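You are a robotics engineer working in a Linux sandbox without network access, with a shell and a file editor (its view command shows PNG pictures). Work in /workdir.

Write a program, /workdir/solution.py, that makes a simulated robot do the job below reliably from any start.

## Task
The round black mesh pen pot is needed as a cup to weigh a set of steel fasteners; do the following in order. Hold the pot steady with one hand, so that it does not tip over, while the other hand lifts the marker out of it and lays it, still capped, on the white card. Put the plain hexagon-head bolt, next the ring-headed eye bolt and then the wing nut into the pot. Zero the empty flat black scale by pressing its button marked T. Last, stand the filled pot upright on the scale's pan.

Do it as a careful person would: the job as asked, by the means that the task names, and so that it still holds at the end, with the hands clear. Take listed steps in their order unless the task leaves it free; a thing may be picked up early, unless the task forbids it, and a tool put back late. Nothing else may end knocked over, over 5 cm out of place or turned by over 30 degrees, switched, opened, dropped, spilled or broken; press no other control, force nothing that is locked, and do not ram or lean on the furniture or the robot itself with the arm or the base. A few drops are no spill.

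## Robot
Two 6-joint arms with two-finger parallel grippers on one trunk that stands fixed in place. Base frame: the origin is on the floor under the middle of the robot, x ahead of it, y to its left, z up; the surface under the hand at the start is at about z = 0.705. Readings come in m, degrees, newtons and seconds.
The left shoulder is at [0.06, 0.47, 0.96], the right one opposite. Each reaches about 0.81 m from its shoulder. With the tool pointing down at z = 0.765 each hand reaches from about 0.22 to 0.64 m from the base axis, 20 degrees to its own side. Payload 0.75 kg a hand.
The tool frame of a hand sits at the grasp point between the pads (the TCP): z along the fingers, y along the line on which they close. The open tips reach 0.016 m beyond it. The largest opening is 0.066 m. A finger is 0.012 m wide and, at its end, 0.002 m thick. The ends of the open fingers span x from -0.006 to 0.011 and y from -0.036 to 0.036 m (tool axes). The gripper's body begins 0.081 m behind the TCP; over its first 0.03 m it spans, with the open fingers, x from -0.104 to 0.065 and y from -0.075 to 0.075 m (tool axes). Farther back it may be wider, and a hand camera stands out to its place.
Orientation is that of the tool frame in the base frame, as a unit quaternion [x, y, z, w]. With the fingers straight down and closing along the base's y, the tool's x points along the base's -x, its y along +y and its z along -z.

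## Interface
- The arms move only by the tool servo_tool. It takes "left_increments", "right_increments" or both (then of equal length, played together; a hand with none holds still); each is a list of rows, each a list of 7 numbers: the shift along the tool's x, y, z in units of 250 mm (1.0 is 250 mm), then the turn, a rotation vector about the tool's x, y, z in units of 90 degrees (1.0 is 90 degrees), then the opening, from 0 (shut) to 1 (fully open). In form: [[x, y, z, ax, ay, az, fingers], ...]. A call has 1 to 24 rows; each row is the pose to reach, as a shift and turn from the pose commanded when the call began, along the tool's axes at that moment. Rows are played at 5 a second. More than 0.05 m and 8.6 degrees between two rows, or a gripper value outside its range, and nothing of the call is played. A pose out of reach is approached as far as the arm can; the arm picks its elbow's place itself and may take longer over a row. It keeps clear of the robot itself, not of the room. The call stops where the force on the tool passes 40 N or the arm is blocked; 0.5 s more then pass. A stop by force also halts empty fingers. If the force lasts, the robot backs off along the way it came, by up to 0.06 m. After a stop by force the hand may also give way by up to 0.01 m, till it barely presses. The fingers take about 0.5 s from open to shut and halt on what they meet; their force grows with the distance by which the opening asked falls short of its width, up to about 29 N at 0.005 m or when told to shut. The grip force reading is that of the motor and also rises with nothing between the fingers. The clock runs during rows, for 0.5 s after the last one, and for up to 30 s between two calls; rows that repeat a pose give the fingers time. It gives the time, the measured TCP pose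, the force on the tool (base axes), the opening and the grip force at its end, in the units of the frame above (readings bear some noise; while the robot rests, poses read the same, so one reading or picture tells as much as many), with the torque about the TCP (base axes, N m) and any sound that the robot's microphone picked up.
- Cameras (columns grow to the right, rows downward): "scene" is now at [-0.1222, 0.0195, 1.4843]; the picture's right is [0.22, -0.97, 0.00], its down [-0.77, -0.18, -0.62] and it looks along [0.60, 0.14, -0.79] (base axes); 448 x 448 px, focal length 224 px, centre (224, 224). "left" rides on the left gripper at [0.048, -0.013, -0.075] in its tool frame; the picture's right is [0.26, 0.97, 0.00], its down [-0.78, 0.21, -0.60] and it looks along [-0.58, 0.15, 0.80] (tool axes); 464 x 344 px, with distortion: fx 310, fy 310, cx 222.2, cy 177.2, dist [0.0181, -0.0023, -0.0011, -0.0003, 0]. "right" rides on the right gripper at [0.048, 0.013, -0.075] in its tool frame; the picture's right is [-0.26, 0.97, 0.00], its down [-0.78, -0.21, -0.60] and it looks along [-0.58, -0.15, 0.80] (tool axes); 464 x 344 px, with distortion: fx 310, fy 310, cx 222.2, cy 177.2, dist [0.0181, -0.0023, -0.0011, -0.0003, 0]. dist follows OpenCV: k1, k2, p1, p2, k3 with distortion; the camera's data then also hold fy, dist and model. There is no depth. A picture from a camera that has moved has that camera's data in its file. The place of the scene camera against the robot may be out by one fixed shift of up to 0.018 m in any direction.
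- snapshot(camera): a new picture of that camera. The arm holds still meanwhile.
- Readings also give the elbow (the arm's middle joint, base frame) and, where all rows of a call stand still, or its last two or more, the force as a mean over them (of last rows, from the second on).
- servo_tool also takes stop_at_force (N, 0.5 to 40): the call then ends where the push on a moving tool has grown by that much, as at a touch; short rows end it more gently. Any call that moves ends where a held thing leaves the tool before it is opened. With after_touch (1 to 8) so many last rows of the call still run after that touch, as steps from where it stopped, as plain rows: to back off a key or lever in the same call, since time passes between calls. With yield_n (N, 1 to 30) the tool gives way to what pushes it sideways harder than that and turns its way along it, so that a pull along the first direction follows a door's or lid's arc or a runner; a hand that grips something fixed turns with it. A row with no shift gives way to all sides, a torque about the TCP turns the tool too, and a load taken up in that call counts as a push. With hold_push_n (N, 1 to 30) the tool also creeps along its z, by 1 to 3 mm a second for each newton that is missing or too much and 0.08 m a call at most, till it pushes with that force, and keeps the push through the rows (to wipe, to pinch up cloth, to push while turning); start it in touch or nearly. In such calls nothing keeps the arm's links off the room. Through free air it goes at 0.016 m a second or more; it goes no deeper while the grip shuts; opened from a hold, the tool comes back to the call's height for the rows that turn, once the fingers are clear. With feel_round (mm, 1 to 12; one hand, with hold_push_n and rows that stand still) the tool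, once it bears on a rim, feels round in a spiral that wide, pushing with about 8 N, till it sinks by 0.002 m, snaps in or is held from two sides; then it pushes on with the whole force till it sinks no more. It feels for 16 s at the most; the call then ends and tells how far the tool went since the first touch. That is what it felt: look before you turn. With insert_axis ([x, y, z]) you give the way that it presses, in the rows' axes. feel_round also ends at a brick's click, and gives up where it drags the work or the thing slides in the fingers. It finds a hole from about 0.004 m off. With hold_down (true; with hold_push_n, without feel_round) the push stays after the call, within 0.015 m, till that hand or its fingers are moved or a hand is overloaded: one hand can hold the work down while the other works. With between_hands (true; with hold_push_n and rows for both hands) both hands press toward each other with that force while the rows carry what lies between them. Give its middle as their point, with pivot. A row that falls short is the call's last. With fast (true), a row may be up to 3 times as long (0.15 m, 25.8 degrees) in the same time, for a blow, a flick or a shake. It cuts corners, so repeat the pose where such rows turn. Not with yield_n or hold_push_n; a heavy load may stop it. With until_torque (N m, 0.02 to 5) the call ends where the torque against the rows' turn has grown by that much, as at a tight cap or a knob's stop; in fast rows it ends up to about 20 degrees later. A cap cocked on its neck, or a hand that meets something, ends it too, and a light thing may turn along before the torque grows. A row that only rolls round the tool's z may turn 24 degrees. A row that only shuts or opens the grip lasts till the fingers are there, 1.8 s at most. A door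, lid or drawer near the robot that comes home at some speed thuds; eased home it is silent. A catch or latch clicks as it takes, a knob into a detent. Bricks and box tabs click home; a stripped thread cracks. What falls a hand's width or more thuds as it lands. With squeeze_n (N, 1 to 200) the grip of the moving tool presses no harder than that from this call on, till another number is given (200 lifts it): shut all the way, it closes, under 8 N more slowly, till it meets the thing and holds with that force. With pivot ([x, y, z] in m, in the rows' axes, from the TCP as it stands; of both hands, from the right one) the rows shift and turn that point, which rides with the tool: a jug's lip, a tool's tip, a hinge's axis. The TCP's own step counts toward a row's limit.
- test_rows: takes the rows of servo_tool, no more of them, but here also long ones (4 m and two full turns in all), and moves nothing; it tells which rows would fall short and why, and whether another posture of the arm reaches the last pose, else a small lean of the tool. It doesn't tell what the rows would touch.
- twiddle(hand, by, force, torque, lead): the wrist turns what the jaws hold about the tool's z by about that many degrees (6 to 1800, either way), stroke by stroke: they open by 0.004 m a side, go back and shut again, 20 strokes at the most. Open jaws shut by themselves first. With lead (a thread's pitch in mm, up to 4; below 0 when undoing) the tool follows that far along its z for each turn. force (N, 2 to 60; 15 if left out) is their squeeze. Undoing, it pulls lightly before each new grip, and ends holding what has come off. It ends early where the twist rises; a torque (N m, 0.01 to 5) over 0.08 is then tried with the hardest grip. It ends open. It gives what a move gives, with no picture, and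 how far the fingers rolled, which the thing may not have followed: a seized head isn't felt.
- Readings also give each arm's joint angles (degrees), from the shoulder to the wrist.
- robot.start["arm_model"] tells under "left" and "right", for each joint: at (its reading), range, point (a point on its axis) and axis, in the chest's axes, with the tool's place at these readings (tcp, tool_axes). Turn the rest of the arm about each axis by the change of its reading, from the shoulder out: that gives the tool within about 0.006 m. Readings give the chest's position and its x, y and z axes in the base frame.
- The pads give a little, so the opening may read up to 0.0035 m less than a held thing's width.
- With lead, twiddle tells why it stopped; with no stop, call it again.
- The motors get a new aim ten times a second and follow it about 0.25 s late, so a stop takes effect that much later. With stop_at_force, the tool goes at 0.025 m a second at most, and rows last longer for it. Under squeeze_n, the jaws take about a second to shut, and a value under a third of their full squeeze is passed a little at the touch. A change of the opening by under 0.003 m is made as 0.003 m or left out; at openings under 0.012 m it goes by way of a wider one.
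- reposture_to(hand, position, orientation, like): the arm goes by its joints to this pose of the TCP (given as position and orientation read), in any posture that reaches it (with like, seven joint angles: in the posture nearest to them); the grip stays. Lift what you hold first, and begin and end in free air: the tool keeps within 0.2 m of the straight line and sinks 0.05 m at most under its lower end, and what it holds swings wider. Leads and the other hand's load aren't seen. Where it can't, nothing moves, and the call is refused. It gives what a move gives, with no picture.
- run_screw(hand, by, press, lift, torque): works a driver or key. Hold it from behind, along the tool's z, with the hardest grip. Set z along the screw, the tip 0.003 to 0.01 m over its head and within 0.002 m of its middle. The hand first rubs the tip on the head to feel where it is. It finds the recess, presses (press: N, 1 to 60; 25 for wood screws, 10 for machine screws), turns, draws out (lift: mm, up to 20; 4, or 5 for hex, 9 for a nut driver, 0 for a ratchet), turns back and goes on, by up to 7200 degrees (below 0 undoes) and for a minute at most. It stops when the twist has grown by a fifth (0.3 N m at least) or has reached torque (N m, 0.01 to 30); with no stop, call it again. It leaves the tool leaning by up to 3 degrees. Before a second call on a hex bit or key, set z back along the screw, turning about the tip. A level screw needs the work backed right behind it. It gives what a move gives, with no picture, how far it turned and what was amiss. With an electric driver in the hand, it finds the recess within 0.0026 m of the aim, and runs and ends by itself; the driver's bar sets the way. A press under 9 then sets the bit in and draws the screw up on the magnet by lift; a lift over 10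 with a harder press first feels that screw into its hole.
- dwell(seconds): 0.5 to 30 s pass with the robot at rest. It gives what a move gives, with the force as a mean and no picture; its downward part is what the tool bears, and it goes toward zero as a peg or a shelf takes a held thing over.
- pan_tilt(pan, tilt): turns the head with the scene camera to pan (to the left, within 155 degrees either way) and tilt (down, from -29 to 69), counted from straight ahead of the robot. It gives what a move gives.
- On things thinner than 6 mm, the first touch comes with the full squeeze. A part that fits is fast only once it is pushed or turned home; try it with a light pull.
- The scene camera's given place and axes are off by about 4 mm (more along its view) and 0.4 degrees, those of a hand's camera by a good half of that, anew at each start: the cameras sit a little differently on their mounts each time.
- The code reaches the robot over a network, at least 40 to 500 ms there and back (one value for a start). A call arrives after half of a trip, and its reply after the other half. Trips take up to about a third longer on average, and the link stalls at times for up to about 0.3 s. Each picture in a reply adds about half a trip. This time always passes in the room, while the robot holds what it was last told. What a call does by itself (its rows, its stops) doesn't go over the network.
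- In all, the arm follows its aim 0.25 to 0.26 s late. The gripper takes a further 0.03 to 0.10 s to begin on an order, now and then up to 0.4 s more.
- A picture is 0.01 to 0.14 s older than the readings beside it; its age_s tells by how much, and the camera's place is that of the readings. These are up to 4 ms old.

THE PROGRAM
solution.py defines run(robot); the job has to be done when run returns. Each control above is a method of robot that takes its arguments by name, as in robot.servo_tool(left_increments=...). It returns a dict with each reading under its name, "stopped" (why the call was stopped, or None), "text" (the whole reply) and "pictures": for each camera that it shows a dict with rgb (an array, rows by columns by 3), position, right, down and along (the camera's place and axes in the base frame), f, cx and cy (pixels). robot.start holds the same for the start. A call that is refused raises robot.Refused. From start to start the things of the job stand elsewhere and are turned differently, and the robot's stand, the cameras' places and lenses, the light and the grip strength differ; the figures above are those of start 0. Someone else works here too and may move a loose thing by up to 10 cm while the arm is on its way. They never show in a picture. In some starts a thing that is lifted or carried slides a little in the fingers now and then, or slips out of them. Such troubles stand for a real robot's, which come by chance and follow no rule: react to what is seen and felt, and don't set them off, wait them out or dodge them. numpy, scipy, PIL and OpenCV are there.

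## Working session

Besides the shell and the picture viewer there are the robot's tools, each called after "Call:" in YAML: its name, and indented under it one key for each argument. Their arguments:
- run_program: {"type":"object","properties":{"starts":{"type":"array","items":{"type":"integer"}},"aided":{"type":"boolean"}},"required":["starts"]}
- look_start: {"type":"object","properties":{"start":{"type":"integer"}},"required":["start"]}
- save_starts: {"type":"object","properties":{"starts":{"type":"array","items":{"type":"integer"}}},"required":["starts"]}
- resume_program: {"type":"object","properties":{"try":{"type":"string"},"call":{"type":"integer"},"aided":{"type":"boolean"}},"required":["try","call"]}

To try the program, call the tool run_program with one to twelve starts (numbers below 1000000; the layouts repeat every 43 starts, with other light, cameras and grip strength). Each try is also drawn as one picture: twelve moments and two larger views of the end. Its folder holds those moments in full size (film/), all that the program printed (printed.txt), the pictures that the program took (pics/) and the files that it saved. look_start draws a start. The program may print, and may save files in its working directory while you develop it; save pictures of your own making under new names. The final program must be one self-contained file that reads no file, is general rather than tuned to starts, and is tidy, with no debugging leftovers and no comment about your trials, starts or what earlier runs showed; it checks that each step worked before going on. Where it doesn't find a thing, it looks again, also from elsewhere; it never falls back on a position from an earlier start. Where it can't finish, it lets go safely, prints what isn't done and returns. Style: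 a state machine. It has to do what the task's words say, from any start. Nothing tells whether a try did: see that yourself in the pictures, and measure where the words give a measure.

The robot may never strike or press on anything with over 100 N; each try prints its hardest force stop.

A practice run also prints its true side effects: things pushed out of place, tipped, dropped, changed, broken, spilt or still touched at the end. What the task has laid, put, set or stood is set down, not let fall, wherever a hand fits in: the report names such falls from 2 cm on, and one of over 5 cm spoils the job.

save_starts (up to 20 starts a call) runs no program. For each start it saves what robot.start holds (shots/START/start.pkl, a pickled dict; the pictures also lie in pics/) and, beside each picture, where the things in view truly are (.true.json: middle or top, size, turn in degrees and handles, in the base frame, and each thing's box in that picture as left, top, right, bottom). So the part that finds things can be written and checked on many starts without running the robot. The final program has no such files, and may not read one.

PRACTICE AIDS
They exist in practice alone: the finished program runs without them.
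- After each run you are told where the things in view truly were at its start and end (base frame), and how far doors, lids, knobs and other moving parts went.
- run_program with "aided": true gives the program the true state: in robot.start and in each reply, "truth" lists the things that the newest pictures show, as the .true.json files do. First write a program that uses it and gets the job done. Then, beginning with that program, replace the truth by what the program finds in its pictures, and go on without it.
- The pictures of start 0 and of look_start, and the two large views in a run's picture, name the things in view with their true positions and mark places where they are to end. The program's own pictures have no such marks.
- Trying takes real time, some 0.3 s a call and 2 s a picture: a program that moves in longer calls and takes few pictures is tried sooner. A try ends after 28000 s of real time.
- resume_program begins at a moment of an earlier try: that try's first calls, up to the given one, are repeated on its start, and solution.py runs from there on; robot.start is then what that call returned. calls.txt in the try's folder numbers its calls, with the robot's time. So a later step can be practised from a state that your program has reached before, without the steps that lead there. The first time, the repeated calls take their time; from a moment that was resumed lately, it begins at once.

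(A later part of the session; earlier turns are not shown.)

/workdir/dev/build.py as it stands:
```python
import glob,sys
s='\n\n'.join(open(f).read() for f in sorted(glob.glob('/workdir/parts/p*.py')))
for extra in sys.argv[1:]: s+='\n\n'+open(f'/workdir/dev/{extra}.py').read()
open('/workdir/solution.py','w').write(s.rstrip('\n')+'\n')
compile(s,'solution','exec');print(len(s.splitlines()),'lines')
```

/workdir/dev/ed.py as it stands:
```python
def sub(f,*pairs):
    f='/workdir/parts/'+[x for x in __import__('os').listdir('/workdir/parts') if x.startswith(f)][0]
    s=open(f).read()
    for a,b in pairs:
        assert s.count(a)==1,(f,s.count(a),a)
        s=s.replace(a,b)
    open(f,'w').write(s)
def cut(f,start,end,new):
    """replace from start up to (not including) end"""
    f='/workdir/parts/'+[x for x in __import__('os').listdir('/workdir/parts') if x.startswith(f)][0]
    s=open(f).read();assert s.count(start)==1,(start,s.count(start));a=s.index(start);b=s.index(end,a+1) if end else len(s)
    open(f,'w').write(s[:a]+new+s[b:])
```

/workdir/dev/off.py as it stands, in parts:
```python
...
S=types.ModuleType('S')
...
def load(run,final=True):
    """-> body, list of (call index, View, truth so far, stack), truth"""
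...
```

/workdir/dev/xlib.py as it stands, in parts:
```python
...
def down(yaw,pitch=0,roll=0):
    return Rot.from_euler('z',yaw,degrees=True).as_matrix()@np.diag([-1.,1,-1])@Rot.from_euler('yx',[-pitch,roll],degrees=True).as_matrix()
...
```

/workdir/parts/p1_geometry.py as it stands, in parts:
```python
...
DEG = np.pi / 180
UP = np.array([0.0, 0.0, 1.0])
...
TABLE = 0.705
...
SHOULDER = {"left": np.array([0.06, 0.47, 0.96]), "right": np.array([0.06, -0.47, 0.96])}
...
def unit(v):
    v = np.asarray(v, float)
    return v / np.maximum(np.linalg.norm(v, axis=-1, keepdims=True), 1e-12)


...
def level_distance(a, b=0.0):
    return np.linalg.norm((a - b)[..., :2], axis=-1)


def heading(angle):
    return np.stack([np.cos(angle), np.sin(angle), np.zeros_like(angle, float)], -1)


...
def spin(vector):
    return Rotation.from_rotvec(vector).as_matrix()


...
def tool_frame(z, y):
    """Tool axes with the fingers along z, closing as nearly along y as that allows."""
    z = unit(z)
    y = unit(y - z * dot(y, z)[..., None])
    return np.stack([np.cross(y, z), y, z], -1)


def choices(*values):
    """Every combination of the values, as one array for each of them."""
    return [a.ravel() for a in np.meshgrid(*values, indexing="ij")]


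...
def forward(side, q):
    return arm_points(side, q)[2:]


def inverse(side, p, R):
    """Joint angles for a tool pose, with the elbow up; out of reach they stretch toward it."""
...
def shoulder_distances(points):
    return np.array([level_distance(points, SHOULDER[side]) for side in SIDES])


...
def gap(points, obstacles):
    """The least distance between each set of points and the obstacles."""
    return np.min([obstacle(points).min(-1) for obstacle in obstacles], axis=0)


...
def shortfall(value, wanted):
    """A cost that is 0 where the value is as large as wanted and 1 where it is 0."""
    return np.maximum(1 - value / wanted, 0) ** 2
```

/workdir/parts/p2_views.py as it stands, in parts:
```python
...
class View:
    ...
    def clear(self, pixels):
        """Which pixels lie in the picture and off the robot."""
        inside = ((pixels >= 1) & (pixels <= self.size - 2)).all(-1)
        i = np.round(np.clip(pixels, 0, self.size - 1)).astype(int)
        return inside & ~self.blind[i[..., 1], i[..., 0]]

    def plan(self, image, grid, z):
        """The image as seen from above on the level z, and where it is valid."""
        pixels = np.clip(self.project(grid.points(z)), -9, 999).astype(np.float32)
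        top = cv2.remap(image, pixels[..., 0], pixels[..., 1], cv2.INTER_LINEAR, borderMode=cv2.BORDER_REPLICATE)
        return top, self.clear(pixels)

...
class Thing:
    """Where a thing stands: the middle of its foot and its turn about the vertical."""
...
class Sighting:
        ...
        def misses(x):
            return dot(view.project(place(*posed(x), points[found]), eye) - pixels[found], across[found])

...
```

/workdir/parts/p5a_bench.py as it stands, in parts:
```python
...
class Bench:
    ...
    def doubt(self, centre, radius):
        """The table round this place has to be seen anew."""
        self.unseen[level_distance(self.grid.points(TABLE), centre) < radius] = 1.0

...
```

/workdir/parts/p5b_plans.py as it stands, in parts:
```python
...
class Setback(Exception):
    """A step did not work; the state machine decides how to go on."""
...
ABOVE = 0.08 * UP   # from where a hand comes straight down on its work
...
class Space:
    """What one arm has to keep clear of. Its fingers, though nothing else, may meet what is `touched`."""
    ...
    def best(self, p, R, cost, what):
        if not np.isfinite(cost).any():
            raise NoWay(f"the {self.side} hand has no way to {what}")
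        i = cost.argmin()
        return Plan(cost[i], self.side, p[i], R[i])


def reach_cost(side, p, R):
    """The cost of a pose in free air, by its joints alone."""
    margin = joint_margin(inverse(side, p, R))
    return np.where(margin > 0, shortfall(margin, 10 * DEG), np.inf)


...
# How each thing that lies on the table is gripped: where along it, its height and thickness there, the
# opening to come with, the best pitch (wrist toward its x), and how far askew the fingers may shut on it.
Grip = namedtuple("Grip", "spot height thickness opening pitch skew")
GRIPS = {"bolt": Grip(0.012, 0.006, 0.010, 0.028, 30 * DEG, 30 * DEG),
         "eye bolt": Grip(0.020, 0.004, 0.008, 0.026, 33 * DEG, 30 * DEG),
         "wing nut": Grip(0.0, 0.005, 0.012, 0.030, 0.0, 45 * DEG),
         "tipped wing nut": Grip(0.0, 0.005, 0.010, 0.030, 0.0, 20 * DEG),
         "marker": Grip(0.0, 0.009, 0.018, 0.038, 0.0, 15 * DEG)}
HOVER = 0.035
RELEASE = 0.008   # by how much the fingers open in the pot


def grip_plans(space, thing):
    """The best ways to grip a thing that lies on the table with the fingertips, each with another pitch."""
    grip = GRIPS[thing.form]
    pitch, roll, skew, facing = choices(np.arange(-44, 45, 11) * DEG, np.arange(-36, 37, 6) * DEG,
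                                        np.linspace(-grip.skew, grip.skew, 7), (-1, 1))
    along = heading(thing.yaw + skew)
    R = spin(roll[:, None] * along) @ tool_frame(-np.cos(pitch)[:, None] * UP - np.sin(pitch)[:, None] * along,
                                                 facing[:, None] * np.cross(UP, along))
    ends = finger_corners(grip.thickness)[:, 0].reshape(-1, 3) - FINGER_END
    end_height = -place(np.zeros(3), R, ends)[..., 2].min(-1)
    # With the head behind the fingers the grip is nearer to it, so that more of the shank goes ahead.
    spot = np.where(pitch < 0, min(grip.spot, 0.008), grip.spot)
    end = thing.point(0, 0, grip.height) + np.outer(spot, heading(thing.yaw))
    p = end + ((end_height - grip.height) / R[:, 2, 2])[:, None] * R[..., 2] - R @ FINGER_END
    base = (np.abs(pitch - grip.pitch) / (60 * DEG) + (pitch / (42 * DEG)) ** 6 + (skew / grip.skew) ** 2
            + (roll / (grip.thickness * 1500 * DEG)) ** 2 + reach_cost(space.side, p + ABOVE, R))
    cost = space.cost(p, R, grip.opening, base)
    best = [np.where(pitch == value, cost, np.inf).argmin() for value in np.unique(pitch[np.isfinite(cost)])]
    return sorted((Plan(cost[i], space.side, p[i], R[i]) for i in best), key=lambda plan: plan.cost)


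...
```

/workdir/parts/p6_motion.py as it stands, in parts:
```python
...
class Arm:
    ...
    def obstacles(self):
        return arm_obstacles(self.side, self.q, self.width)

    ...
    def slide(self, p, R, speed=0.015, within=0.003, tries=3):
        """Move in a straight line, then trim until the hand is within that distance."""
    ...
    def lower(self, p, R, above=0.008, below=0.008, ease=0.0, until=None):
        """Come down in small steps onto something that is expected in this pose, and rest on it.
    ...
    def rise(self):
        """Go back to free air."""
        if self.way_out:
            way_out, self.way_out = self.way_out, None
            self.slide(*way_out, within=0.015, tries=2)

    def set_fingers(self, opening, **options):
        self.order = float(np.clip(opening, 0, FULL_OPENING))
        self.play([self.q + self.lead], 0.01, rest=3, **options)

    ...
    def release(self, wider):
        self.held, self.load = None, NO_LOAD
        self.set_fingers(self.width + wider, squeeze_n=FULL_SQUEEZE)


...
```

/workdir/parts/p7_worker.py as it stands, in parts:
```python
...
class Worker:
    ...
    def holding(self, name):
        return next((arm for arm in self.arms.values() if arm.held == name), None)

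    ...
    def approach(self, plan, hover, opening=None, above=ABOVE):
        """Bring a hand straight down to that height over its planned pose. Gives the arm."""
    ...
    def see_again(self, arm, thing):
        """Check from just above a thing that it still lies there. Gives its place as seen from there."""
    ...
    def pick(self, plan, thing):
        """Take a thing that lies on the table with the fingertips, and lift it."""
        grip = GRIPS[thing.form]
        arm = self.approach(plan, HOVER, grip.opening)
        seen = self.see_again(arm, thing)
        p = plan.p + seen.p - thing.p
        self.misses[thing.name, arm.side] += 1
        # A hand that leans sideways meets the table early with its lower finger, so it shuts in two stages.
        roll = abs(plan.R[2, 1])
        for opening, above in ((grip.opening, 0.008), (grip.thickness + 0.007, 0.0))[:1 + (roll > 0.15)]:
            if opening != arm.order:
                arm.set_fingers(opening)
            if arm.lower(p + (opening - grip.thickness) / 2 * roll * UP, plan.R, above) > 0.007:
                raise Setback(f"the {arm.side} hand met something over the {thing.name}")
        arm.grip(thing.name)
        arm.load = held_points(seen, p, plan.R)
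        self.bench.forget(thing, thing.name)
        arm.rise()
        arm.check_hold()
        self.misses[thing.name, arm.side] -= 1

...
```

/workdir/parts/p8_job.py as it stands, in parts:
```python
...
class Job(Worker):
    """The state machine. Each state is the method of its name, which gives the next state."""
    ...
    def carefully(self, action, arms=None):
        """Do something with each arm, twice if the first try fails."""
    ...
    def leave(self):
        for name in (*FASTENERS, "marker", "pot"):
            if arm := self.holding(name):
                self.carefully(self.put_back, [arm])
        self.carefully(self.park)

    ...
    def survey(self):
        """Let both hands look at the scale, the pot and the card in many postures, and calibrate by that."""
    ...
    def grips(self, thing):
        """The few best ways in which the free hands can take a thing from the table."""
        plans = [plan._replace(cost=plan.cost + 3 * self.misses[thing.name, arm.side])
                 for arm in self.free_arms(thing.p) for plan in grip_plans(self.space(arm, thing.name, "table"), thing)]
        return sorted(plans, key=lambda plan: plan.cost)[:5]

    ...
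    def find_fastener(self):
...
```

View /workdir/runs/025_start319/film.png

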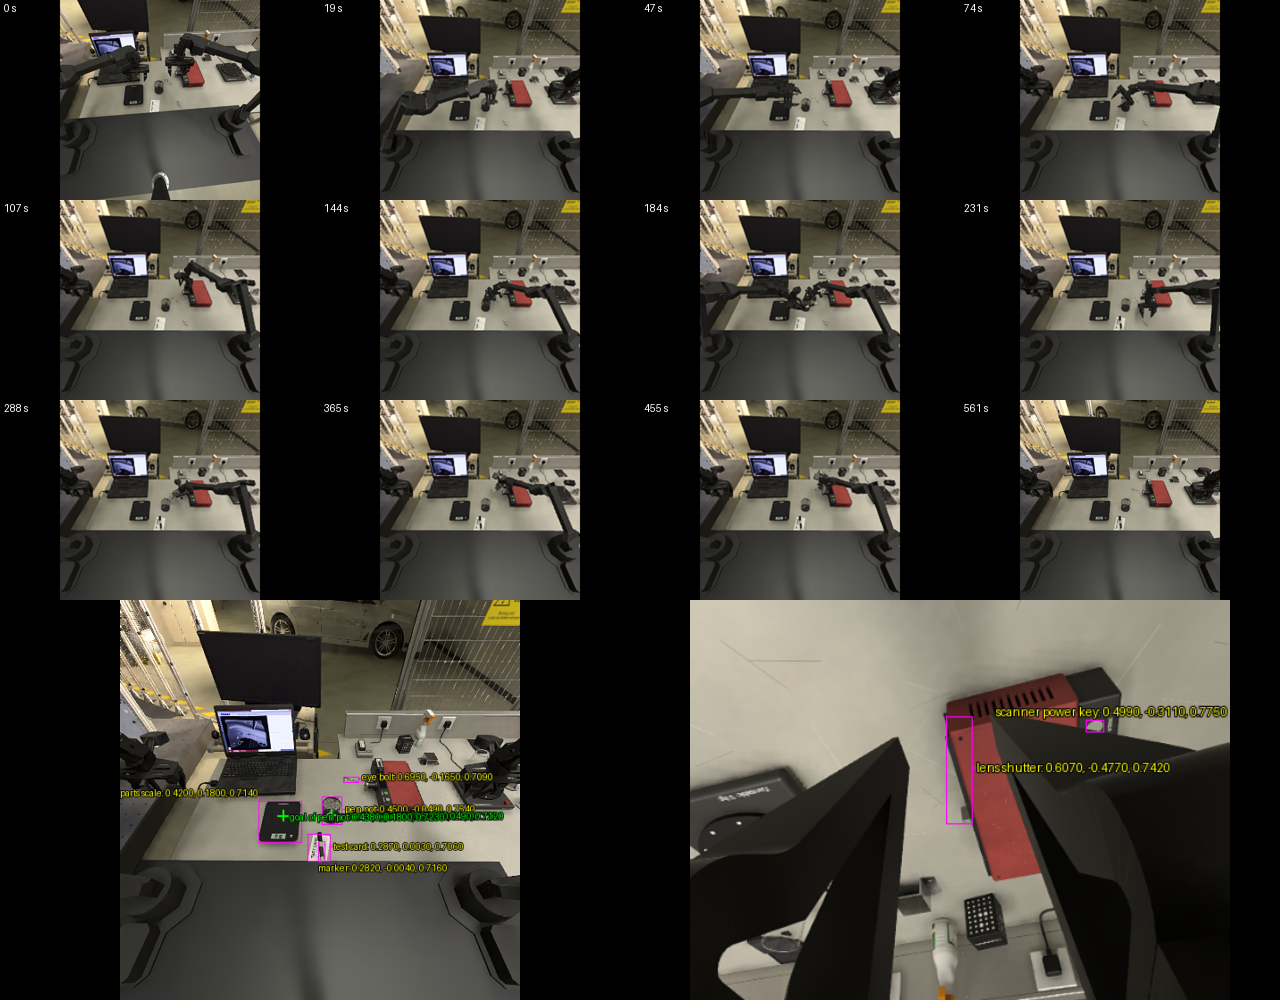

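```bash
cd /workdir/dev; sed -n 1,70p ../parts/p1_geometry.py; cat off.py; cat harness.py; cat skip.py; sed -n 1,40p ../parts/p4a_fasteners.py
```

```text
"""Weigh three steel fasteners in a mesh pen pot, with two soft arms and their cameras.

The program is a state machine (see Job). It first calibrates each arm and its camera against the
things on the table, then looks again before every grip and checks every step by sight or by feel.
Lengths are in metres, angles in radians, places in the base frame.
"""
import itertools
from collections import Counter, namedtuple
from contextlib import suppress
from enum import Enum

import cv2
import numpy as np
from scipy.ndimage import distance_transform_edt, gaussian_filter, map_coordinates
from scipy.optimize import least_squares
from scipy.signal import fftconvolve
from scipy.spatial.transform import Rotation

DEG = np.pi / 180
UP = np.array([0.0, 0.0, 1.0])
SIDES = ("left", "right")

# ---------------------------------------------------------------------------------------------
# Sizes of the things and of the robot
# ---------------------------------------------------------------------------------------------

TABLE = 0.705
POT_RADIUS, POT_INSIDE, POT_HEIGHT, POT_FLOOR = 0.040, 0.036, 0.098, 0.003
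SCALE_HALF, SCALE_HEIGHT = (0.110, 0.085), 0.018   # the scale's x runs from its display to its back
DISPLAY_AT, DISPLAY_HALF = (-0.086, 0.0), (0.013, 0.031)
BUTTON_AT, BUTTON_HEIGHT = (-0.086, -0.055), 0.021
PAN_AT = (0.018, 0.0)
CARD_HALF, CARD_HEIGHT = (0.0635, 0.038), 0.002
MARKER_LENGTH, MARKER_RADIUS, LABEL_END = 0.136, 0.009, 0.110

SHOULDER = {"left": np.array([0.06, 0.47, 0.96]), "right": np.array([0.06, -0.47, 0.96])}
UPPER_ARM, UPPER_BEND, FOREARM, HAND = 0.30584, 0.19579, 0.3, 0.1997
JOINT_LOW = np.array([-96, -60, 27, -160, 14, -165]) * DEG   # clear of the stops, of the
JOINT_HIGH = np.array([96, 66, 165, 160, 121, 165]) * DEG    # straight elbow and straight wrist
STRETCHED = 48 * DEG   # with the elbow straighter than this, friction alone can read as a hard push
DECK_FRONT, DECK_TOP = 0.185, 0.835
FULL_OPENING, TIP = 0.066, 0.016

# A shut finger, section by section along the tool's z: z, x from, x to, y from, y to.
FINGER = np.array([[0.016, -0.002, 0.0085, 0.000, 0.003],
                   [0.004, -0.006, 0.011, 0.001, 0.008],
                   [-0.008, -0.010, 0.013, 0.002, 0.013],
                   [-0.020, -0.015, 0.0155, 0.003, 0.018],
                   [-0.032, -0.020, 0.018, 0.004, 0.022],
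                   [-0.048, -0.027, 0.023, 0.005, 0.027],
                   [-0.060, -0.034, 0.034, 0.005, 0.029],
                   [-0.079, -0.036, 0.036, 0.005, 0.029]])
FINGER_END = np.array([0.003, 0.0, TIP])
# Edges of a fully open finger that stand out in its own camera's picture: from, to, toward the free side.
FINGER_EDGES = np.array([[(-0.0025, 0.0334, 0.0131), (-0.0131, 0.0362, -0.0164), (-1, -1, 0)],
                         [(0.0062, 0.0331, 0.0160), (0.0004, 0.0331, 0.0160), (0, -1, 0)],
                         [(0.0087, 0.0372, 0.0131), (0.0124, 0.0452, -0.0056), (1, 0, 1)]])
# The gripper's body as boxes in the tool frame: rail, upper mount, camera, wrist.
BODY = np.array([[[-0.040, -0.078, -0.135], [0.040, 0.078, -0.079]],
                 [[-0.106, -0.030, -0.150], [-0.040, 0.030, -0.079]],
                 [[0.030, -0.028, -0.098], [0.066, 0.028, -0.068]],
                 [[-0.045, -0.035, -0.225], [0.035, 0.035, -0.135]]])
LINK_RADIUS = 0.04
CAMERA_AT = {"left": np.array([0.048, -0.013, -0.075]), "right": np.array([0.048, 0.013, -0.075])}


# ---------------------------------------------------------------------------------------------
# Geometry; the functions take single values or whole arrays of candidates
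# ---------------------------------------------------------------------------------------------

"""offline helpers: load the parts as a module, rebuild Views from logs"""
import glob,pickle,types,sys,numpy as np,cv2,json
np.set_printoptions(precision=3,suppress=True,linewidth=200)
S=types.ModuleType('S')
import linecache
for f in sorted(glob.glob('/workdir/parts/p*.py')):exec(compile(open(f).read(),f,'exec'),S.__dict__)
class FakeRobot:
    def __init__(s,start):s.start=start
def start_views(n):
    d=pickle.load(open(f'/workdir/shots/{n}/start.pkl','rb'));b=S.Body(FakeRobot(d));T={}
    for c in['scene','left','right']:
        for t in json.load(open(f'/workdir/shots/{n}/pics/000_{c}.true.json'))['things']:T.setdefault(t['name'],t)
    return b,{c:S.View(b.cameras[c],d['pictures'][c],b.arms) for c in b.cameras},T
NAMES={'scale':'parts scale','card':'test card','pot':'pen pot','bolt':'bolt','eye bolt':'eye bolt','wing nut':'wing nut'}
def tyaw(name,t):return np.radians(t['yaw']+(90 if name=='scale' else 0))
def load(run,final=True):
    """-> body, list of (call index, View, truth so far, stack), truth"""
    L=pickle.load(open(f'/workdir/runs/{run}/log.pkl','rb'));b=S.Body(FakeRobot(L[0][2]));T={};out=[]
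    E=[l[3]['errors'] for l in L if l[3] and l[3]['errors']]
    for i,(n,k,r,x) in enumerate(L):
        for t in r.get('truth',[]):T[t['name']]=t
        b.readings.update(r)
        if n=='snapshot':
            e=E[-1] if final else x['errors']
            for c,v in b.cameras.items():v.errors,v.calibrated=e[c]
            v=S.View(b.cameras[k['camera']],r['pictures'][k['camera']],b.arms);v.i=i;v.T=dict(T);v.stack=x['stack'];v.armq={s:(a.q,a.width) for s,a in b.arms.items()};out.append(v)
    return b,out,T
def true_thing(name,T):t=T[NAMES[name]];return S.Thing(name,t['centre'],tyaw(name,t))
DATA=['008_start12']+['009_start%d'%n for n in(1,2,17,24,27,28,37,42)]
def job_at(run,at):
    """a Job rebuilt as it was just before call `at`+1 (clutter from the pictures so far)"""
    L=pickle.load(open(f'/workdir/runs/{run}/log.pkl','rb'));r=FakeRobot(L[0][2]);r.Refused=KeyError;j=S.Job(r);b=j.body;V=[]
    for c,v in b.cameras.items():v.errors,v.calibrated=L[-1][3]['errors'][c]
    for i,(n,k,r,x) in enumerate(L[:at+1]):
        b.readings.update(r)
        if x:
            for s,a in b.arms.items():a.held,a.load=x['arms'][s]
        if n=='snapshot':V.append(S.View(b.cameras[k['camera']],r['pictures'][k['camera']],b.arms))
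    x=L[min(at+1,len(L)-1)][3]
    j.things.update({n:S.Thing(n,t[0],t[1],t[2],t[0][2]) for n,t in x['things'].items()});j.bench.marker=x['marker'] and S.Marker(*x['marker'])
    for s,a in b.arms.items():a.held,a.load=x['arms'][s];a.command=a.read_pose();a.order=0 if a.held else a.width
    for v in V:j.bench.clutter.carve(v)
    j.bench.clutter.settle([S.DECK]+[j.bench.obstacle(n) for n in('pot','scale') if n in j.things]);j.views=V
    return j
import pickle, sys, traceback, time
np.set_printoptions(precision=3,suppress=True,linewidth=200)
LOG=[];JOB=[]
class Tap:
    def __init__(s,r):s.r=r;s.start=r.start;s.Refused=r.Refused;s.truth={};LOG.append(('start',{},r.start,None));s.note(r.start)
    def note(s,r):
        for t in r.get('truth',[]):s.truth[t['name']]=t
    def __getattr__(s,n):
        f=getattr(s.r,n)
        def g(**k):
            r=f(**k);s.note(r);fr=sys._getframe(1);st=[]
            while fr:st.append(fr.f_code.co_name);fr=fr.f_back
            j=JOB[0];b=j.body;m=j.bench.marker
            LOG.append((n,k,r,dict(stack=st[1:st.index('run')],errors={c:(v.errors.copy(),v.calibrated) for c,v in b.cameras.items()},
                things={n:(t.p.copy(),t.yaw,t.score) for n,t in j.things.items()},marker=m and (m.top,m.axis,m.score),step=j.steps[:1],
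                arms={n:(a.held,a.load.copy()) for n,a in b.arms.items()})))
            return r
        return g
def run(robot):
    t0=time.process_time();tap=Tap(robot);j=Job(tap);JOB.append(j)
    try:j.run()
    except Exception:print(traceback.format_exc()[-1200:])
    pickle.dump(LOG,open('log.pkl','wb'))
    print('calls',len(LOG),'pics',sum(l[0]=='snapshot' for l in LOG),'cpu',round(time.process_time()-t0),'moves',sum(j.pot_moves.values()))
# dev hook: after the survey go straight to the wing nut
_survey=Job.survey
def _skip(self):
    _survey(self);self.bench.marker=None;self.steps=self.steps[3:];self.bench.potted+=['bolt','eye bolt'];self.covered=.25
    return State.FIND_FASTENER
Job.survey=_skip
# ---------------------------------------------------------------------------------------------
# Small things that lie on the table, found by their silhouettes
# ---------------------------------------------------------------------------------------------

def rod(a, b, radius, sides=8):
    """Corners of a round bar from a to b."""
    frame = tool_frame(np.subtract(b, a), np.array([0.0, 0.6, 0.8]))
    circle = ring(radius, 0.0, sides)[0] @ frame.T
    return np.vstack([circle + a, circle + b])


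def wing(sign):
    edge = np.array([(0.005, 0.002), (0.012, 0.006), (0.019, 0.013), (0.018, 0.018), (0.014, 0.019), (0.005, 0.009)])
    return np.array([(sign * x, y, z) for x, z in edge for y in (-0.0015, 0.0015)])


EYE = ring(0.012, 0.004, 10)[0] + (-0.0265, 0, 0)
WING_NUT = [rod((0, 0, 0), (0, 0, 0.009), 0.0065), wing(-1), wing(1)]
# Each shape is a list of convex solids; x runs from a bolt's head to its tip.
SHAPES = {
    "bolt": [rod((-0.029, 0, 0.0085), (-0.022, 0, 0.0085), 0.009), rod((-0.022, 0, 0.008), (0.029, 0, 0.005), 0.005)],
    "eye bolt": [rod(a, b, 0.004, 6) for a, b in zip(EYE, np.roll(EYE, 1, 0))]
                + [rod((-0.013, 0, 0.004), (0.0425, 0, 0.004), 0.004)],
    "wing nut": WING_NUT,
    "tipped wing nut": [solid @ turn(0, 90 * DEG) + (0, -0.0045, 0.0065) for solid in WING_NUT],
    "marker": [rod((x, 0, MARKER_RADIUS), (x + MARKER_LENGTH / 4, 0, MARKER_RADIUS), MARKER_RADIUS)
               for x in MARKER_LENGTH * np.arange(-2, 2) / 4],
}
FASTENERS = ("bolt", "eye bolt", "wing nut")
FORMS = (*FASTENERS, "tipped wing nut")
SHAPE_LEVEL = 0.006


def corners_of(thing):
    return place(thing.p, thing.axes, np.vstack(SHAPES[thing.form]))


def silhouette(form, yaw, slant, cell):
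    """A shape as seen along a slanting ray, on the level SHAPE_LEVEL, in cells around its middle."""
    half = int((np.abs(np.vstack(SHAPES[form])).max() + 0.014 * np.linalg.norm(slant)) / cell) + 3
```

```bash
cd /workdir/dev; cat > t47.py <<'E'
"""every table grip of a batch: distance, alpha, pitch, roll, skew, outcome"""
from off import *
D=S.DEG
rows=[]
for d in sum([sorted(glob.glob('/workdir/runs/%s_*'%b)) for b in sys.argv[1:]],[]):
    try:L=pickle.load(open(d+'/log.pkl','rb'))
    except Exception:continue
    prev=False
    for i,(n,k,r,x) in enumerate(L):
        now=bool(x and 'grip' in x['stack'] and 'pick' in x['stack'])
        if now and not prev:
            s='left' if 'left_increments' in k else 'right';name=x['step'][0]
            if name not in x['things']:prev=now;continue
            p,yaw,_=x['things'][name];r0=L[i-1][2]
            q=S.inverse(s,np.array(r0[s+'_position']),S.Rotation.from_quat(r0[s+'_orientation']).as_matrix())+x['errors'][s][0][:6];tp,R=S.forward(s,q)
            al=np.cross(R[:,1],S.UP);al=S.unit(al)*np.sign(al@S.heading(yaw));sk=np.degrees(np.arctan2(np.cross(S.heading(yaw),al)[2],al@S.heading(yaw)))
            rad=S.unit((p-S.SHOULDER[s])*(1,1,0));alpha=np.degrees(np.arccos(rad@S.heading(yaw)))
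            rows.append((abs(R[2,1]),'%s %4d %-8s %s d %.3f alpha %3.0f pitch %3.0f roll %2.0f skew %3.0f w %.1f %s'%(d[-12:],i,name,s[0],S.level_distance(p,S.SHOULDER[s]),alpha,np.degrees(np.arcsin(-R[:,2]@al)),np.degrees(np.arcsin(abs(R[2,1]))),sk,1e3*r[s+'_width'],'' if r[s+'_width']>.001 else 'MISS')))
        prev=now
print(len(rows))
for _,t in sorted(rows):
    if _>.15 or 'MISS' in t:print(t)
E
python3 t47.py 017 018 019 020 022 023 024 025
```

```text
166
024_start312  204 wing nut l d 0.587 alpha  62 pitch -11 roll  6 skew -15 w 0.0 MISS
024_start312  126 bolt     r d 0.580 alpha  38 pitch   0 roll 12 skew  10 w 8.4 
019_start129  155 bolt     r d 0.373 alpha 116 pitch  22 roll 12 skew  -0 w 8.6 
024_start308  109 bolt     r d 0.552 alpha  50 pitch  11 roll 12 skew -10 w 8.6 
025_start317  109 bolt     r d 0.365 alpha  86 pitch  11 roll 12 skew  -1 w 8.5 
024_start302  176 wing nut l d 0.619 alpha  92 pitch  22 roll 12 skew  30 w 11.7 
017_start112  173 eye bolt r d 0.594 alpha  41 pitch   0 roll 12 skew  20 w 6.3 
023_start231  110 bolt     r d 0.366 alpha  86 pitch  11 roll 12 skew   0 w 8.5 
025_start322  187 wing nut l d 0.629 alpha 164 pitch  33 roll 12 skew -45 w 13.8 
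017_start118  124 marker   r d 0.459 alpha 113 pitch  11 roll 12 skew   0 w 16.8 
025_start315  168 wing nut l d 0.588 alpha 106 pitch  -0 roll 12 skew   0 w 12.1 
025_start316  184 wing nut l d 0.615 alpha 153 pitch  22 roll 12 skew -30 w 13.0 
017_start118  279 wing nut l d 0.520 alpha  52 pitch   0 roll 12 skew  -0 w 11.9 
024_start306  129 eye bolt r d 0.486 alpha  23 pitch  22 roll 12 skew -30 w 6.5 
017_start118  234 eye bolt r d 0.578 alpha  26 pitch  -0 roll 12 skew -20 w 6.6 
024_start304  192 wing nut l d 0.605 alpha  70 pitch -11 roll 12 skew -15 w 11.5 
025_start316  119 bolt     r d 0.390 alpha  76 pitch  11 roll 12 skew -10 w 8.6 
019_start129  320 wing nut l d 0.616 alpha 131 pitch  22 roll 12 skew -15 w 11.4 
024_start312  159 eye bolt r d 0.663 alpha  27 pitch -33 roll 12 skew  20 w 6.4 
019_start128  423 wing nut l d 0.632 alpha  58 pitch -22 roll 12 skew -15 w 11.8 
025_start317  180 wing nut r d 0.643 alpha  58 pitch -33 roll 12 skew  -0 w 11.9 
025_start321  165 bolt     l d 0.617 alpha 120 pitch  22 roll 12 skew  20 w 8.4 
022_start220  179 wing nut r d 0.663 alpha  97 pitch  33 roll 12 skew  45 w 11.7 
025_start318  140 eye bolt r d 0.592 alpha  57 pitch  -0 roll 12 skew -10 w 6.5 
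019_start126  131 bolt     r d 0.579 alpha  25 pitch  -0 roll 12 skew  10 w 8.3 
025_start313  145 eye bolt r d 0.433 alpha   1 pitch  22 roll 12 skew -30 w 6.6 
019_start128  329 bolt     r d 0.621 alpha  94 pitch  33 roll 12 skew -30 w 8.5 
017_start106  136 bolt     r d 0.601 alpha  56 pitch  11 roll 18 skew -20 w 8.6 
022_start217  195 wing nut r d 0.689 alpha  55 pitch -32 roll 18 skew -30 w 11.4 
024_start306  161 wing nut r d 0.664 alpha  91 pitch  33 roll 18 skew  46 w 1.9 
024_start305  172 wing nut l d 0.630 alpha  85 pitch -11 roll 18 skew -15 w 11.7 
025_start323  180 wing nut l d 0.634 alpha  79 pitch -22 roll 18 skew -30 w 11.8 
024_start309  110 bolt     l d 0.491 alpha   7 pitch  11 roll 18 skew -20 w 8.4 
024_start311  170 wing nut l d 0.679 alpha 109 pitch  33 roll 18 skew  30 w 2.0 
023_start263  154 eye bolt r d 0.486 alpha  23 pitch  -0 roll 18 skew  -0 w 6.0 
023_start231  165 wing nut r d 0.641 alpha  58 pitch -22 roll 18 skew  15 w 2.0 
019_start128  293 bolt     r d 0.620 alpha  83 pitch  22 roll 18 skew -20 w 8.3 
025_start321  109 bolt     r d 0.602 alpha  57 pitch  11 roll 18 skew -20 w 8.4 
023_start262  168 wing nut l d 0.630 alpha  83 pitch -11 roll 18 skew -15 w 11.8 
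019_start131  379 wing nut r d 0.685 alpha  57 pitch -33 roll 18 skew -30 w 13.9 
022_start219  171 wing nut l d 0.629 alpha  85 pitch -11 roll 18 skew -15 w 12.0 
024_start303  158 wing nut r d 0.687 alpha  55 pitch -33 roll 18 skew -30 w 12.4 
019_start131  354 wing nut r d 0.686 alpha  44 pitch -33 roll 18 skew -15 w 11.6 
019_start134  218 wing nut r d 0.680 alpha  48 pitch -33 roll 18 skew -15 w 11.6 
019_start129  103 marker   r d 0.518 alpha 117 pitch -33 roll 18 skew  -0 w 16.4 
023_start263  256 wing nut r d 0.665 alpha  89 pitch  22 roll 24 skew  30 w 11.6 
025_start319  144 eye bolt r d 0.678 alpha 106 pitch  22 roll 24 skew -30 w 0.0 MISS
019_start134  201 wing nut r d 0.665 alpha  89 pitch -22 roll 24 skew -30 w 0.0 MISS
017_start115  207 wing nut l d 0.693 alpha 167 pitch  33 roll 24 skew  30 w 1.8 
023_start253  178 wing nut l d 0.621 alpha 153 pitch   0 roll 24 skew  15 w 11.8 
025_start319  176 eye bolt r d 0.705 alpha 126 pitch  34 roll 30 skew -30 w 0.0 MISS
024_start309  175 wing nut l d 0.691 alpha  34 pitch -33 roll 36 skew  30 w 1.9 
```

```bash
cd /workdir/dev; cat > t48.py <<'E'
"""best grips at far reach on a bare table"""
from off import *
D=S.DEG
class A:side='right';stops=[]
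sp=S.Space(A,[S.DECK],lambda p:np.ones(p.shape[:-1]),[S.table_top])
def show(th,pl):
    R=pl.R;al=S.unit(np.cross(R[:,1],S.UP));al*=np.sign(al@S.heading(th.yaw));sk=np.degrees(np.arctan2(np.cross(S.heading(th.yaw),al)[2],al@S.heading(th.yaw)))
    return '%4.1f p%3.0f r%2.0f s%3.0f'%(pl.cost,np.degrees(np.arcsin(-R[:,2]@al)),np.degrees(np.arcsin(abs(R[2,1]))),sk)
for name in ['eye bolt']:
  for skew in (30,45,60):
    S.GRIPS[name]=S.GRIPS[name]._replace(skew=skew*D);print(name,skew)
    for d in (.62,.64,.66,.68,.70,.72):
        out=[]
        for a in (0,45,70,90,110,135,180):
            th=S.Thing(name,np.r_[S.SHOULDER['right'][:2]+d*S.heading(30*D)[:2],.705],(30+a)*D)
            P=S.grip_plans(sp,th);out.append(show(th,P[0]) if P else ' '*17)
        print(d,' | '.join(out))
E
python3 t48.py
```

```text
eye bolt 30
0.62  1.5 p-22 r 0 s  0 |  1.8 p-22 r 6 s-10 |  2.5 p-22 r 6 s-20 |  2.7 p 22 r12 s 20 |  1.3 p 33 r 6 s 20 |  0.4 p 33 r 0 s 10 |  0.2 p 22 r 0 s  0
0.64  1.7 p-33 r 0 s  0 |  2.4 p-33 r 6 s-10 |  3.3 p-33 r 6 s-30 |  3.8 p 33 r12 s 30 |  2.0 p 33 r 6 s 30 |  0.8 p 33 r 6 s 10 |  0.5 p 22 r 0 s  0
0.66  2.5 p-33 r 0 s  0 |  3.3 p-33 r 6 s-20 |  4.5 p-33 r12 s-30 |  5.4 p 33 r18 s 30 |  3.0 p 33 r 6 s 30 |  1.3 p 33 r 6 s 10 |  0.6 p 33 r 0 s-10
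0.68  4.8 p-44 r 0 s 10 |  5.4 p-33 r12 s-20 |  6.3 p-33 r18 s-30 |  8.8 p 22 r30 s 20 |  4.7 p 33 r18 s 30 |  2.2 p 33 r 6 s 20 |  1.0 p 33 r 0 s  0
0.7                   |                   |                   |                   |  7.2 p 33 r24 s 30 |  4.4 p 44 r 0 s 30 |  2.5 p 33 r 6 s-10
0.72                   |                   |                   |                   |                   |                   |  8.7 p 44 r18 s 30
eye bolt 45
0.62  1.5 p-22 r 0 s  0 |  1.7 p-22 r 6 s-15 |  2.1 p-22 r 6 s-30 |  1.8 p 33 r 6 s 45 |  1.0 p 33 r 6 s 30 |  0.4 p 33 r 0 s 15 |  0.2 p 22 r 0 s  0
0.64  1.7 p-33 r 0 s  0 |  2.2 p-33 r 6 s-15 |  2.8 p-33 r 6 s-30 |  2.6 p 33 r 6 s 45 |  1.5 p 33 r 6 s 30 |  0.7 p 33 r 0 s 15 |  0.5 p 22 r 0 s  0
0.66  2.5 p-33 r 0 s  0 |  3.0 p-33 r 0 s-30 |  3.6 p-33 r 6 s-45 |  3.7 p 33 r12 s 45 |  2.2 p 33 r 6 s 45 |  1.1 p 33 r 0 s 30 |  0.6 p 33 r 0 s 15
0.68  4.7 p-44 r 0 s 15 |  4.9 p-44 r 0 s-30 |  5.2 p-33 r12 s-45 |  6.4 p-33 r18 s-45 |  3.4 p 33 r 6 s 45 |  2.0 p 33 r 6 s 30 |  1.0 p 33 r 0 s  0
0.7                   |                   |                   | 11.1 p-33 r30 s-45 |  6.4 p 44 r12 s 45 |  3.9 p 44 r 0 s 30 |  2.5 p 33 r 6 s 15
0.72                   |                   |                   |                   |                   |                   |  8.2 p 44 r18 s 30
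eye bolt 60
0.62  1.5 p-22 r 0 s  0 |  1.6 p-33 r 0 s-20 |  1.9 p-22 r 6 s-40 |  1.4 p 33 r 0 s 60 |  0.8 p 33 r 0 s 40 |  0.3 p 33 r 0 s 20 |  0.2 p 22 r 0 s  0
0.64  1.7 p-33 r 0 s  0 |  2.1 p-33 r 6 s-20 |  2.4 p-33 r 6 s-40 |  1.9 p 33 r 6 s 60 |  1.2 p 33 r 6 s 40 |  0.5 p 33 r 0 s 20 |  0.4 p 33 r 0 s 20
0.66  2.5 p-33 r 0 s  0 |  2.9 p-33 r 0 s-40 |  3.3 p-33 r 6 s-40 |  2.7 p 33 r 6 s 60 |  1.8 p 33 r 6 s 40 |  1.0 p 33 r 0 s 40 |  0.7 p 33 r 0 s  0
0.68  5.1 p-44 r 6 s-20 |  5.1 p-33 r12 s-20 |  5.3 p-33 r12 s-60 |  4.2 p 33 r12 s 60 |  2.9 p 33 r 0 s 60 |  1.8 p 33 r 0 s 40 |  1.0 p 33 r 0 s  0
0.7                   |                   |                   |  9.9 p-44 r18 s-60 |  4.7 p 44 r 0 s 60 |  4.3 p 44 r 6 s 40 |  2.7 p 33 r 6 s-20
0.72                   |                   |                   |                   |                   |                   |  9.4 p 33 r30 s-40
```

```bash
cd /workdir/dev; python3 - <<'E'
from ed import *
sub('p5b',("""# opening to come with, the best pitch (wrist toward its x), and how far askew the fingers may shut on it.
""","""# opening to come with, the best pitch (wrist toward its x), and how far askew the fingers shut on it well.
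"""),
("""RELEASE = 0.008   # by how much the fingers open in the pot


""","""MOST_SKEW = 45 * DEG
RELEASE = 0.008   # by how much the fingers open in the pot


def opening_for(thing, R):
    \"\"\"Fingers that come down far askew on a thing have to be wider apart.\"\"\"
    grip = GRIPS[thing.form]
    return grip.opening + 0.01 * (np.abs(R[..., 1] @ heading(thing.yaw)) > np.sin(grip.skew + DEG))


"""),
("""    pitch, roll, skew, facing = choices(np.arange(-44, 45, 11) * DEG, np.arange(-36, 37, 6) * DEG,
                                        np.linspace(-grip.skew, grip.skew, 7), (-1, 1))
""","""    pitch, roll, skew, facing = choices(np.arange(-44, 45, 11) * DEG, np.arange(-36, 37, 6) * DEG,
                                        np.union1d(np.linspace(-1, 1, 7) * grip.skew, (-MOST_SKEW, MOST_SKEW)), (-1, 1))
"""),
("""            + (roll / (grip.thickness * 1500 * DEG)) ** 2 + reach_cost(space.side, p + ABOVE, R))
    cost = space.cost(p, R, grip.opening, base)
""","""            + (roll / (grip.thickness * 1500 * DEG)) ** 2 + (roll / (23 * DEG)) ** 6
            + reach_cost(space.side, p + ABOVE, R))
    openings = opening_for(thing, R)
    cost = np.min([space.cost(p, R, value, np.where(openings == value, base, np.inf)) for value in set(openings)], 0)
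"""))
cut('p7',"        grip = GRIPS[thing.form]\n        arm = self.approach(plan, HOVER, grip.opening)","        arm.grip(thing.name)\n","""        thickness = GRIPS[thing.form].thickness
        arm = self.approach(plan, HOVER, opening_for(thing, plan.R))
        seen = self.see_again(arm, thing)
        p = plan.p + seen.p - thing.p
        self.misses[thing.name, arm.side] += 1
        # A hand that leans sideways meets the table early with its lower finger, so it shuts in two stages
        # and follows that finger down.
        roll = abs(plan.R[2, 1])
        for opening, above in ((arm.order, 0.008), (thickness + 0.007, 0.0))[:1 + (roll > 0.15)]:
            if opening != arm.order:
                arm.set_fingers(opening)
            early = (opening - thickness) / 2 * roll
            if arm.lower(p + early * UP, plan.R, above, ease=-min(early, 0.002)) > 0.007:
                raise Setback(f"the {arm.side} hand met something over the {thing.name}")
""")
E
cat > far.py <<'E'
# dev hook: lay a bolt far out, pick it again, many times
import random
def _describe(arm,thing,R):
    al=unit(np.cross(R[:,1],UP));al*=np.sign(al@heading(thing.yaw));sk=np.degrees(np.arctan2(np.cross(heading(thing.yaw),al)[2],al@heading(thing.yaw)))
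    rad=unit((thing.p-SHOULDER[arm.side])*(1,1,0))
    return 'd%.3f a%.0f p%.0f r%.0f s%.0f'%(level_distance(thing.p,SHOULDER[arm.side]),np.degrees(np.arccos(rad@heading(thing.yaw))),np.degrees(np.arcsin(-R[:,2]@al)),np.degrees(np.arcsin(abs(R[2,1]))),sk)
def _lay(self,arm,name,d,alpha):
    load=arm.load;mid=load.mean(0);axis=np.linalg.svd(load-mid,full_matrices=False)[2][0]
    space=self.space(arm,'table');S0=SHOULDER[arm.side];sg=-np.sign(S0[1])
    bear,half,roll,dd=choices(sg*np.arange(10,60,3)*DEG,(0,np.pi),np.arange(-60,61,6)*DEG,(d,d-.01,d-.02,d-.04,d-.07))
    along=heading(bear+alpha+half);c=np.c_[S0[:2]+dd[:,None]*heading(bear)[:,:2],np.full(len(bear),TABLE+.012)]
    R=spin(roll[:,None]*along)@tool_frame(along,UP)@tool_frame(axis,-UP).T;p=c-R@mid
    base=(roll/(40*DEG))**2+300*(d-dd)+reach_cost(arm.side,p+ABOVE,R)+20*shortfall(gap(c[:,None]+.01*UP,[self.bench.clutter]+self.bench.obstacles()),.10)+50*shortfall(shoulder_distances(c).min(0)/dd,1.0)**.5
    pl=space.best(p,R,space.cost(p,R,.02,base),'lay');self.approach(pl,.02);arm.slide(pl.p,pl.R,speed=.008,tries=1);self.lost_at[name]=arm.fingertips;arm.release(.016);arm.rise()
    self.bench.doubt(self.lost_at[name],.1)
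def _far(self):
    self.survey();rng=random.Random(int(1e6*self.body.cameras['left'].errors[0]))
    for name in ('eye bolt','bolt'):
        self.steps=[name]
        for k in range(8):
            txt=''
            try:
                self.alarms.clear();self.misses.clear();self.find_fastener();thing=self.things[name];plan=self.grips(thing)[0];arm=self.arms[plan.side];txt=_describe(arm,thing,plan.R)
                self.lost_at[name]=thing.p;self.pick(plan,thing)
                if k:print(name[0],txt,'ok w%.1f'%(1e3*arm.width))
                txt='lay';_lay(self,arm,name,rng.uniform(.655,.69) if k<7 else .45,rng.uniform(65,115)*DEG)
            except (Setback,IndexError) as e:
                print(name[0],txt,'FAIL',str(e)[:80]);self.carefully(self.recover)
                if self.holding(name):self.carefully(self.put_back,[self.holding(name)])
                if isinstance(e,IndexError):break
    self.leave()
Job.run=_far
E
cd ..; python3 dev/build.py; python3 dev/lint.py; python3 dev/build.py far harness; cd dev; sed -i 's/for skew in (30,45,60)/for skew in (30,)/; s/\[.eye bolt.\]:/["eye bolt","bolt"]:/' t48.py; python3 t48.py
```

```text
2390 lines
2450 lines
eye bolt 30
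0.62  1.5 p-22 r 0 s  0 |  1.8 p-22 r 6 s-10 |  2.5 p-22 r 6 s-20 |  2.7 p 22 r12 s 20 |  1.3 p 33 r 6 s 20 |  0.4 p 33 r 0 s 10 |  0.2 p 22 r 0 s  0
0.64  1.7 p-33 r 0 s  0 |  2.4 p-33 r 6 s-10 |  3.3 p-33 r 6 s-30 |  3.9 p 33 r12 s 30 |  2.0 p 33 r 6 s 30 |  0.8 p 33 r 6 s 10 |  0.5 p 22 r 0 s  0
0.66  2.5 p-33 r 0 s  0 |  3.3 p-33 r 6 s-20 |  4.5 p-33 r12 s-30 |  5.0 p 33 r12 s 45 |  3.0 p 33 r 6 s 30 |  1.3 p 33 r 6 s 10 |  0.6 p 33 r 0 s-10
0.68  4.8 p-44 r 0 s 10 |  5.4 p-44 r 0 s-30 |  6.5 p-33 r12 s-45 |  7.9 p-33 r18 s-45 |  4.6 p 33 r 6 s 45 |  2.2 p 33 r 6 s 20 |  1.0 p 33 r 0 s  0
0.7                   |                   |                   | 17.3 p-33 r30 s-45 |  7.7 p 44 r12 s 45 |  4.4 p 44 r 0 s 30 |  2.5 p 33 r 6 s-10
0.72                   |                   |                   |                   |                   |                   |  9.0 p 44 r18 s 30
bolt 30
0.62  1.5 p-22 r 0 s  0 |  1.6 p-22 r 6 s-10 |  2.2 p-22 r12 s-10 |  2.3 p 22 r12 s 20 |  1.3 p 33 r 6 s 20 |  0.6 p 33 r 0 s 10 |  0.2 p 22 r 0 s  0
0.64  1.7 p-33 r 0 s  0 |  2.3 p-33 r 6 s-10 |  3.1 p-22 r12 s-20 |  3.4 p 22 r12 s 30 |  2.0 p 33 r12 s 20 |  0.9 p 33 r 6 s 10 |  0.7 p 33 r 6 s 10
0.66  2.6 p-33 r 0 s  0 |  3.2 p-33 r 6 s-20 |  4.1 p-33 r12 s-30 |  4.7 p 33 r12 s 45 |  2.9 p 33 r12 s 30 |  1.5 p 33 r 6 s 20 |  0.7 p 33 r 0 s  0
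0.68  4.6 p-44 r 0 s 10 |  4.9 p-33 r18 s-10 |  5.8 p-33 r18 s-30 |  7.1 p-33 r18 s-45 |  4.4 p 33 r18 s 30 |  2.6 p 33 r12 s 20 |  1.6 p 33 r 0 s  0
0.7                   |                   |                   |                   | 12.1 p 33 r30 s 20 |  5.1 p 44 r 6 s 30 |  3.6 p 44 r 0 s 10
0.72                   |                   |                   |                   |                   |                   |                  
```

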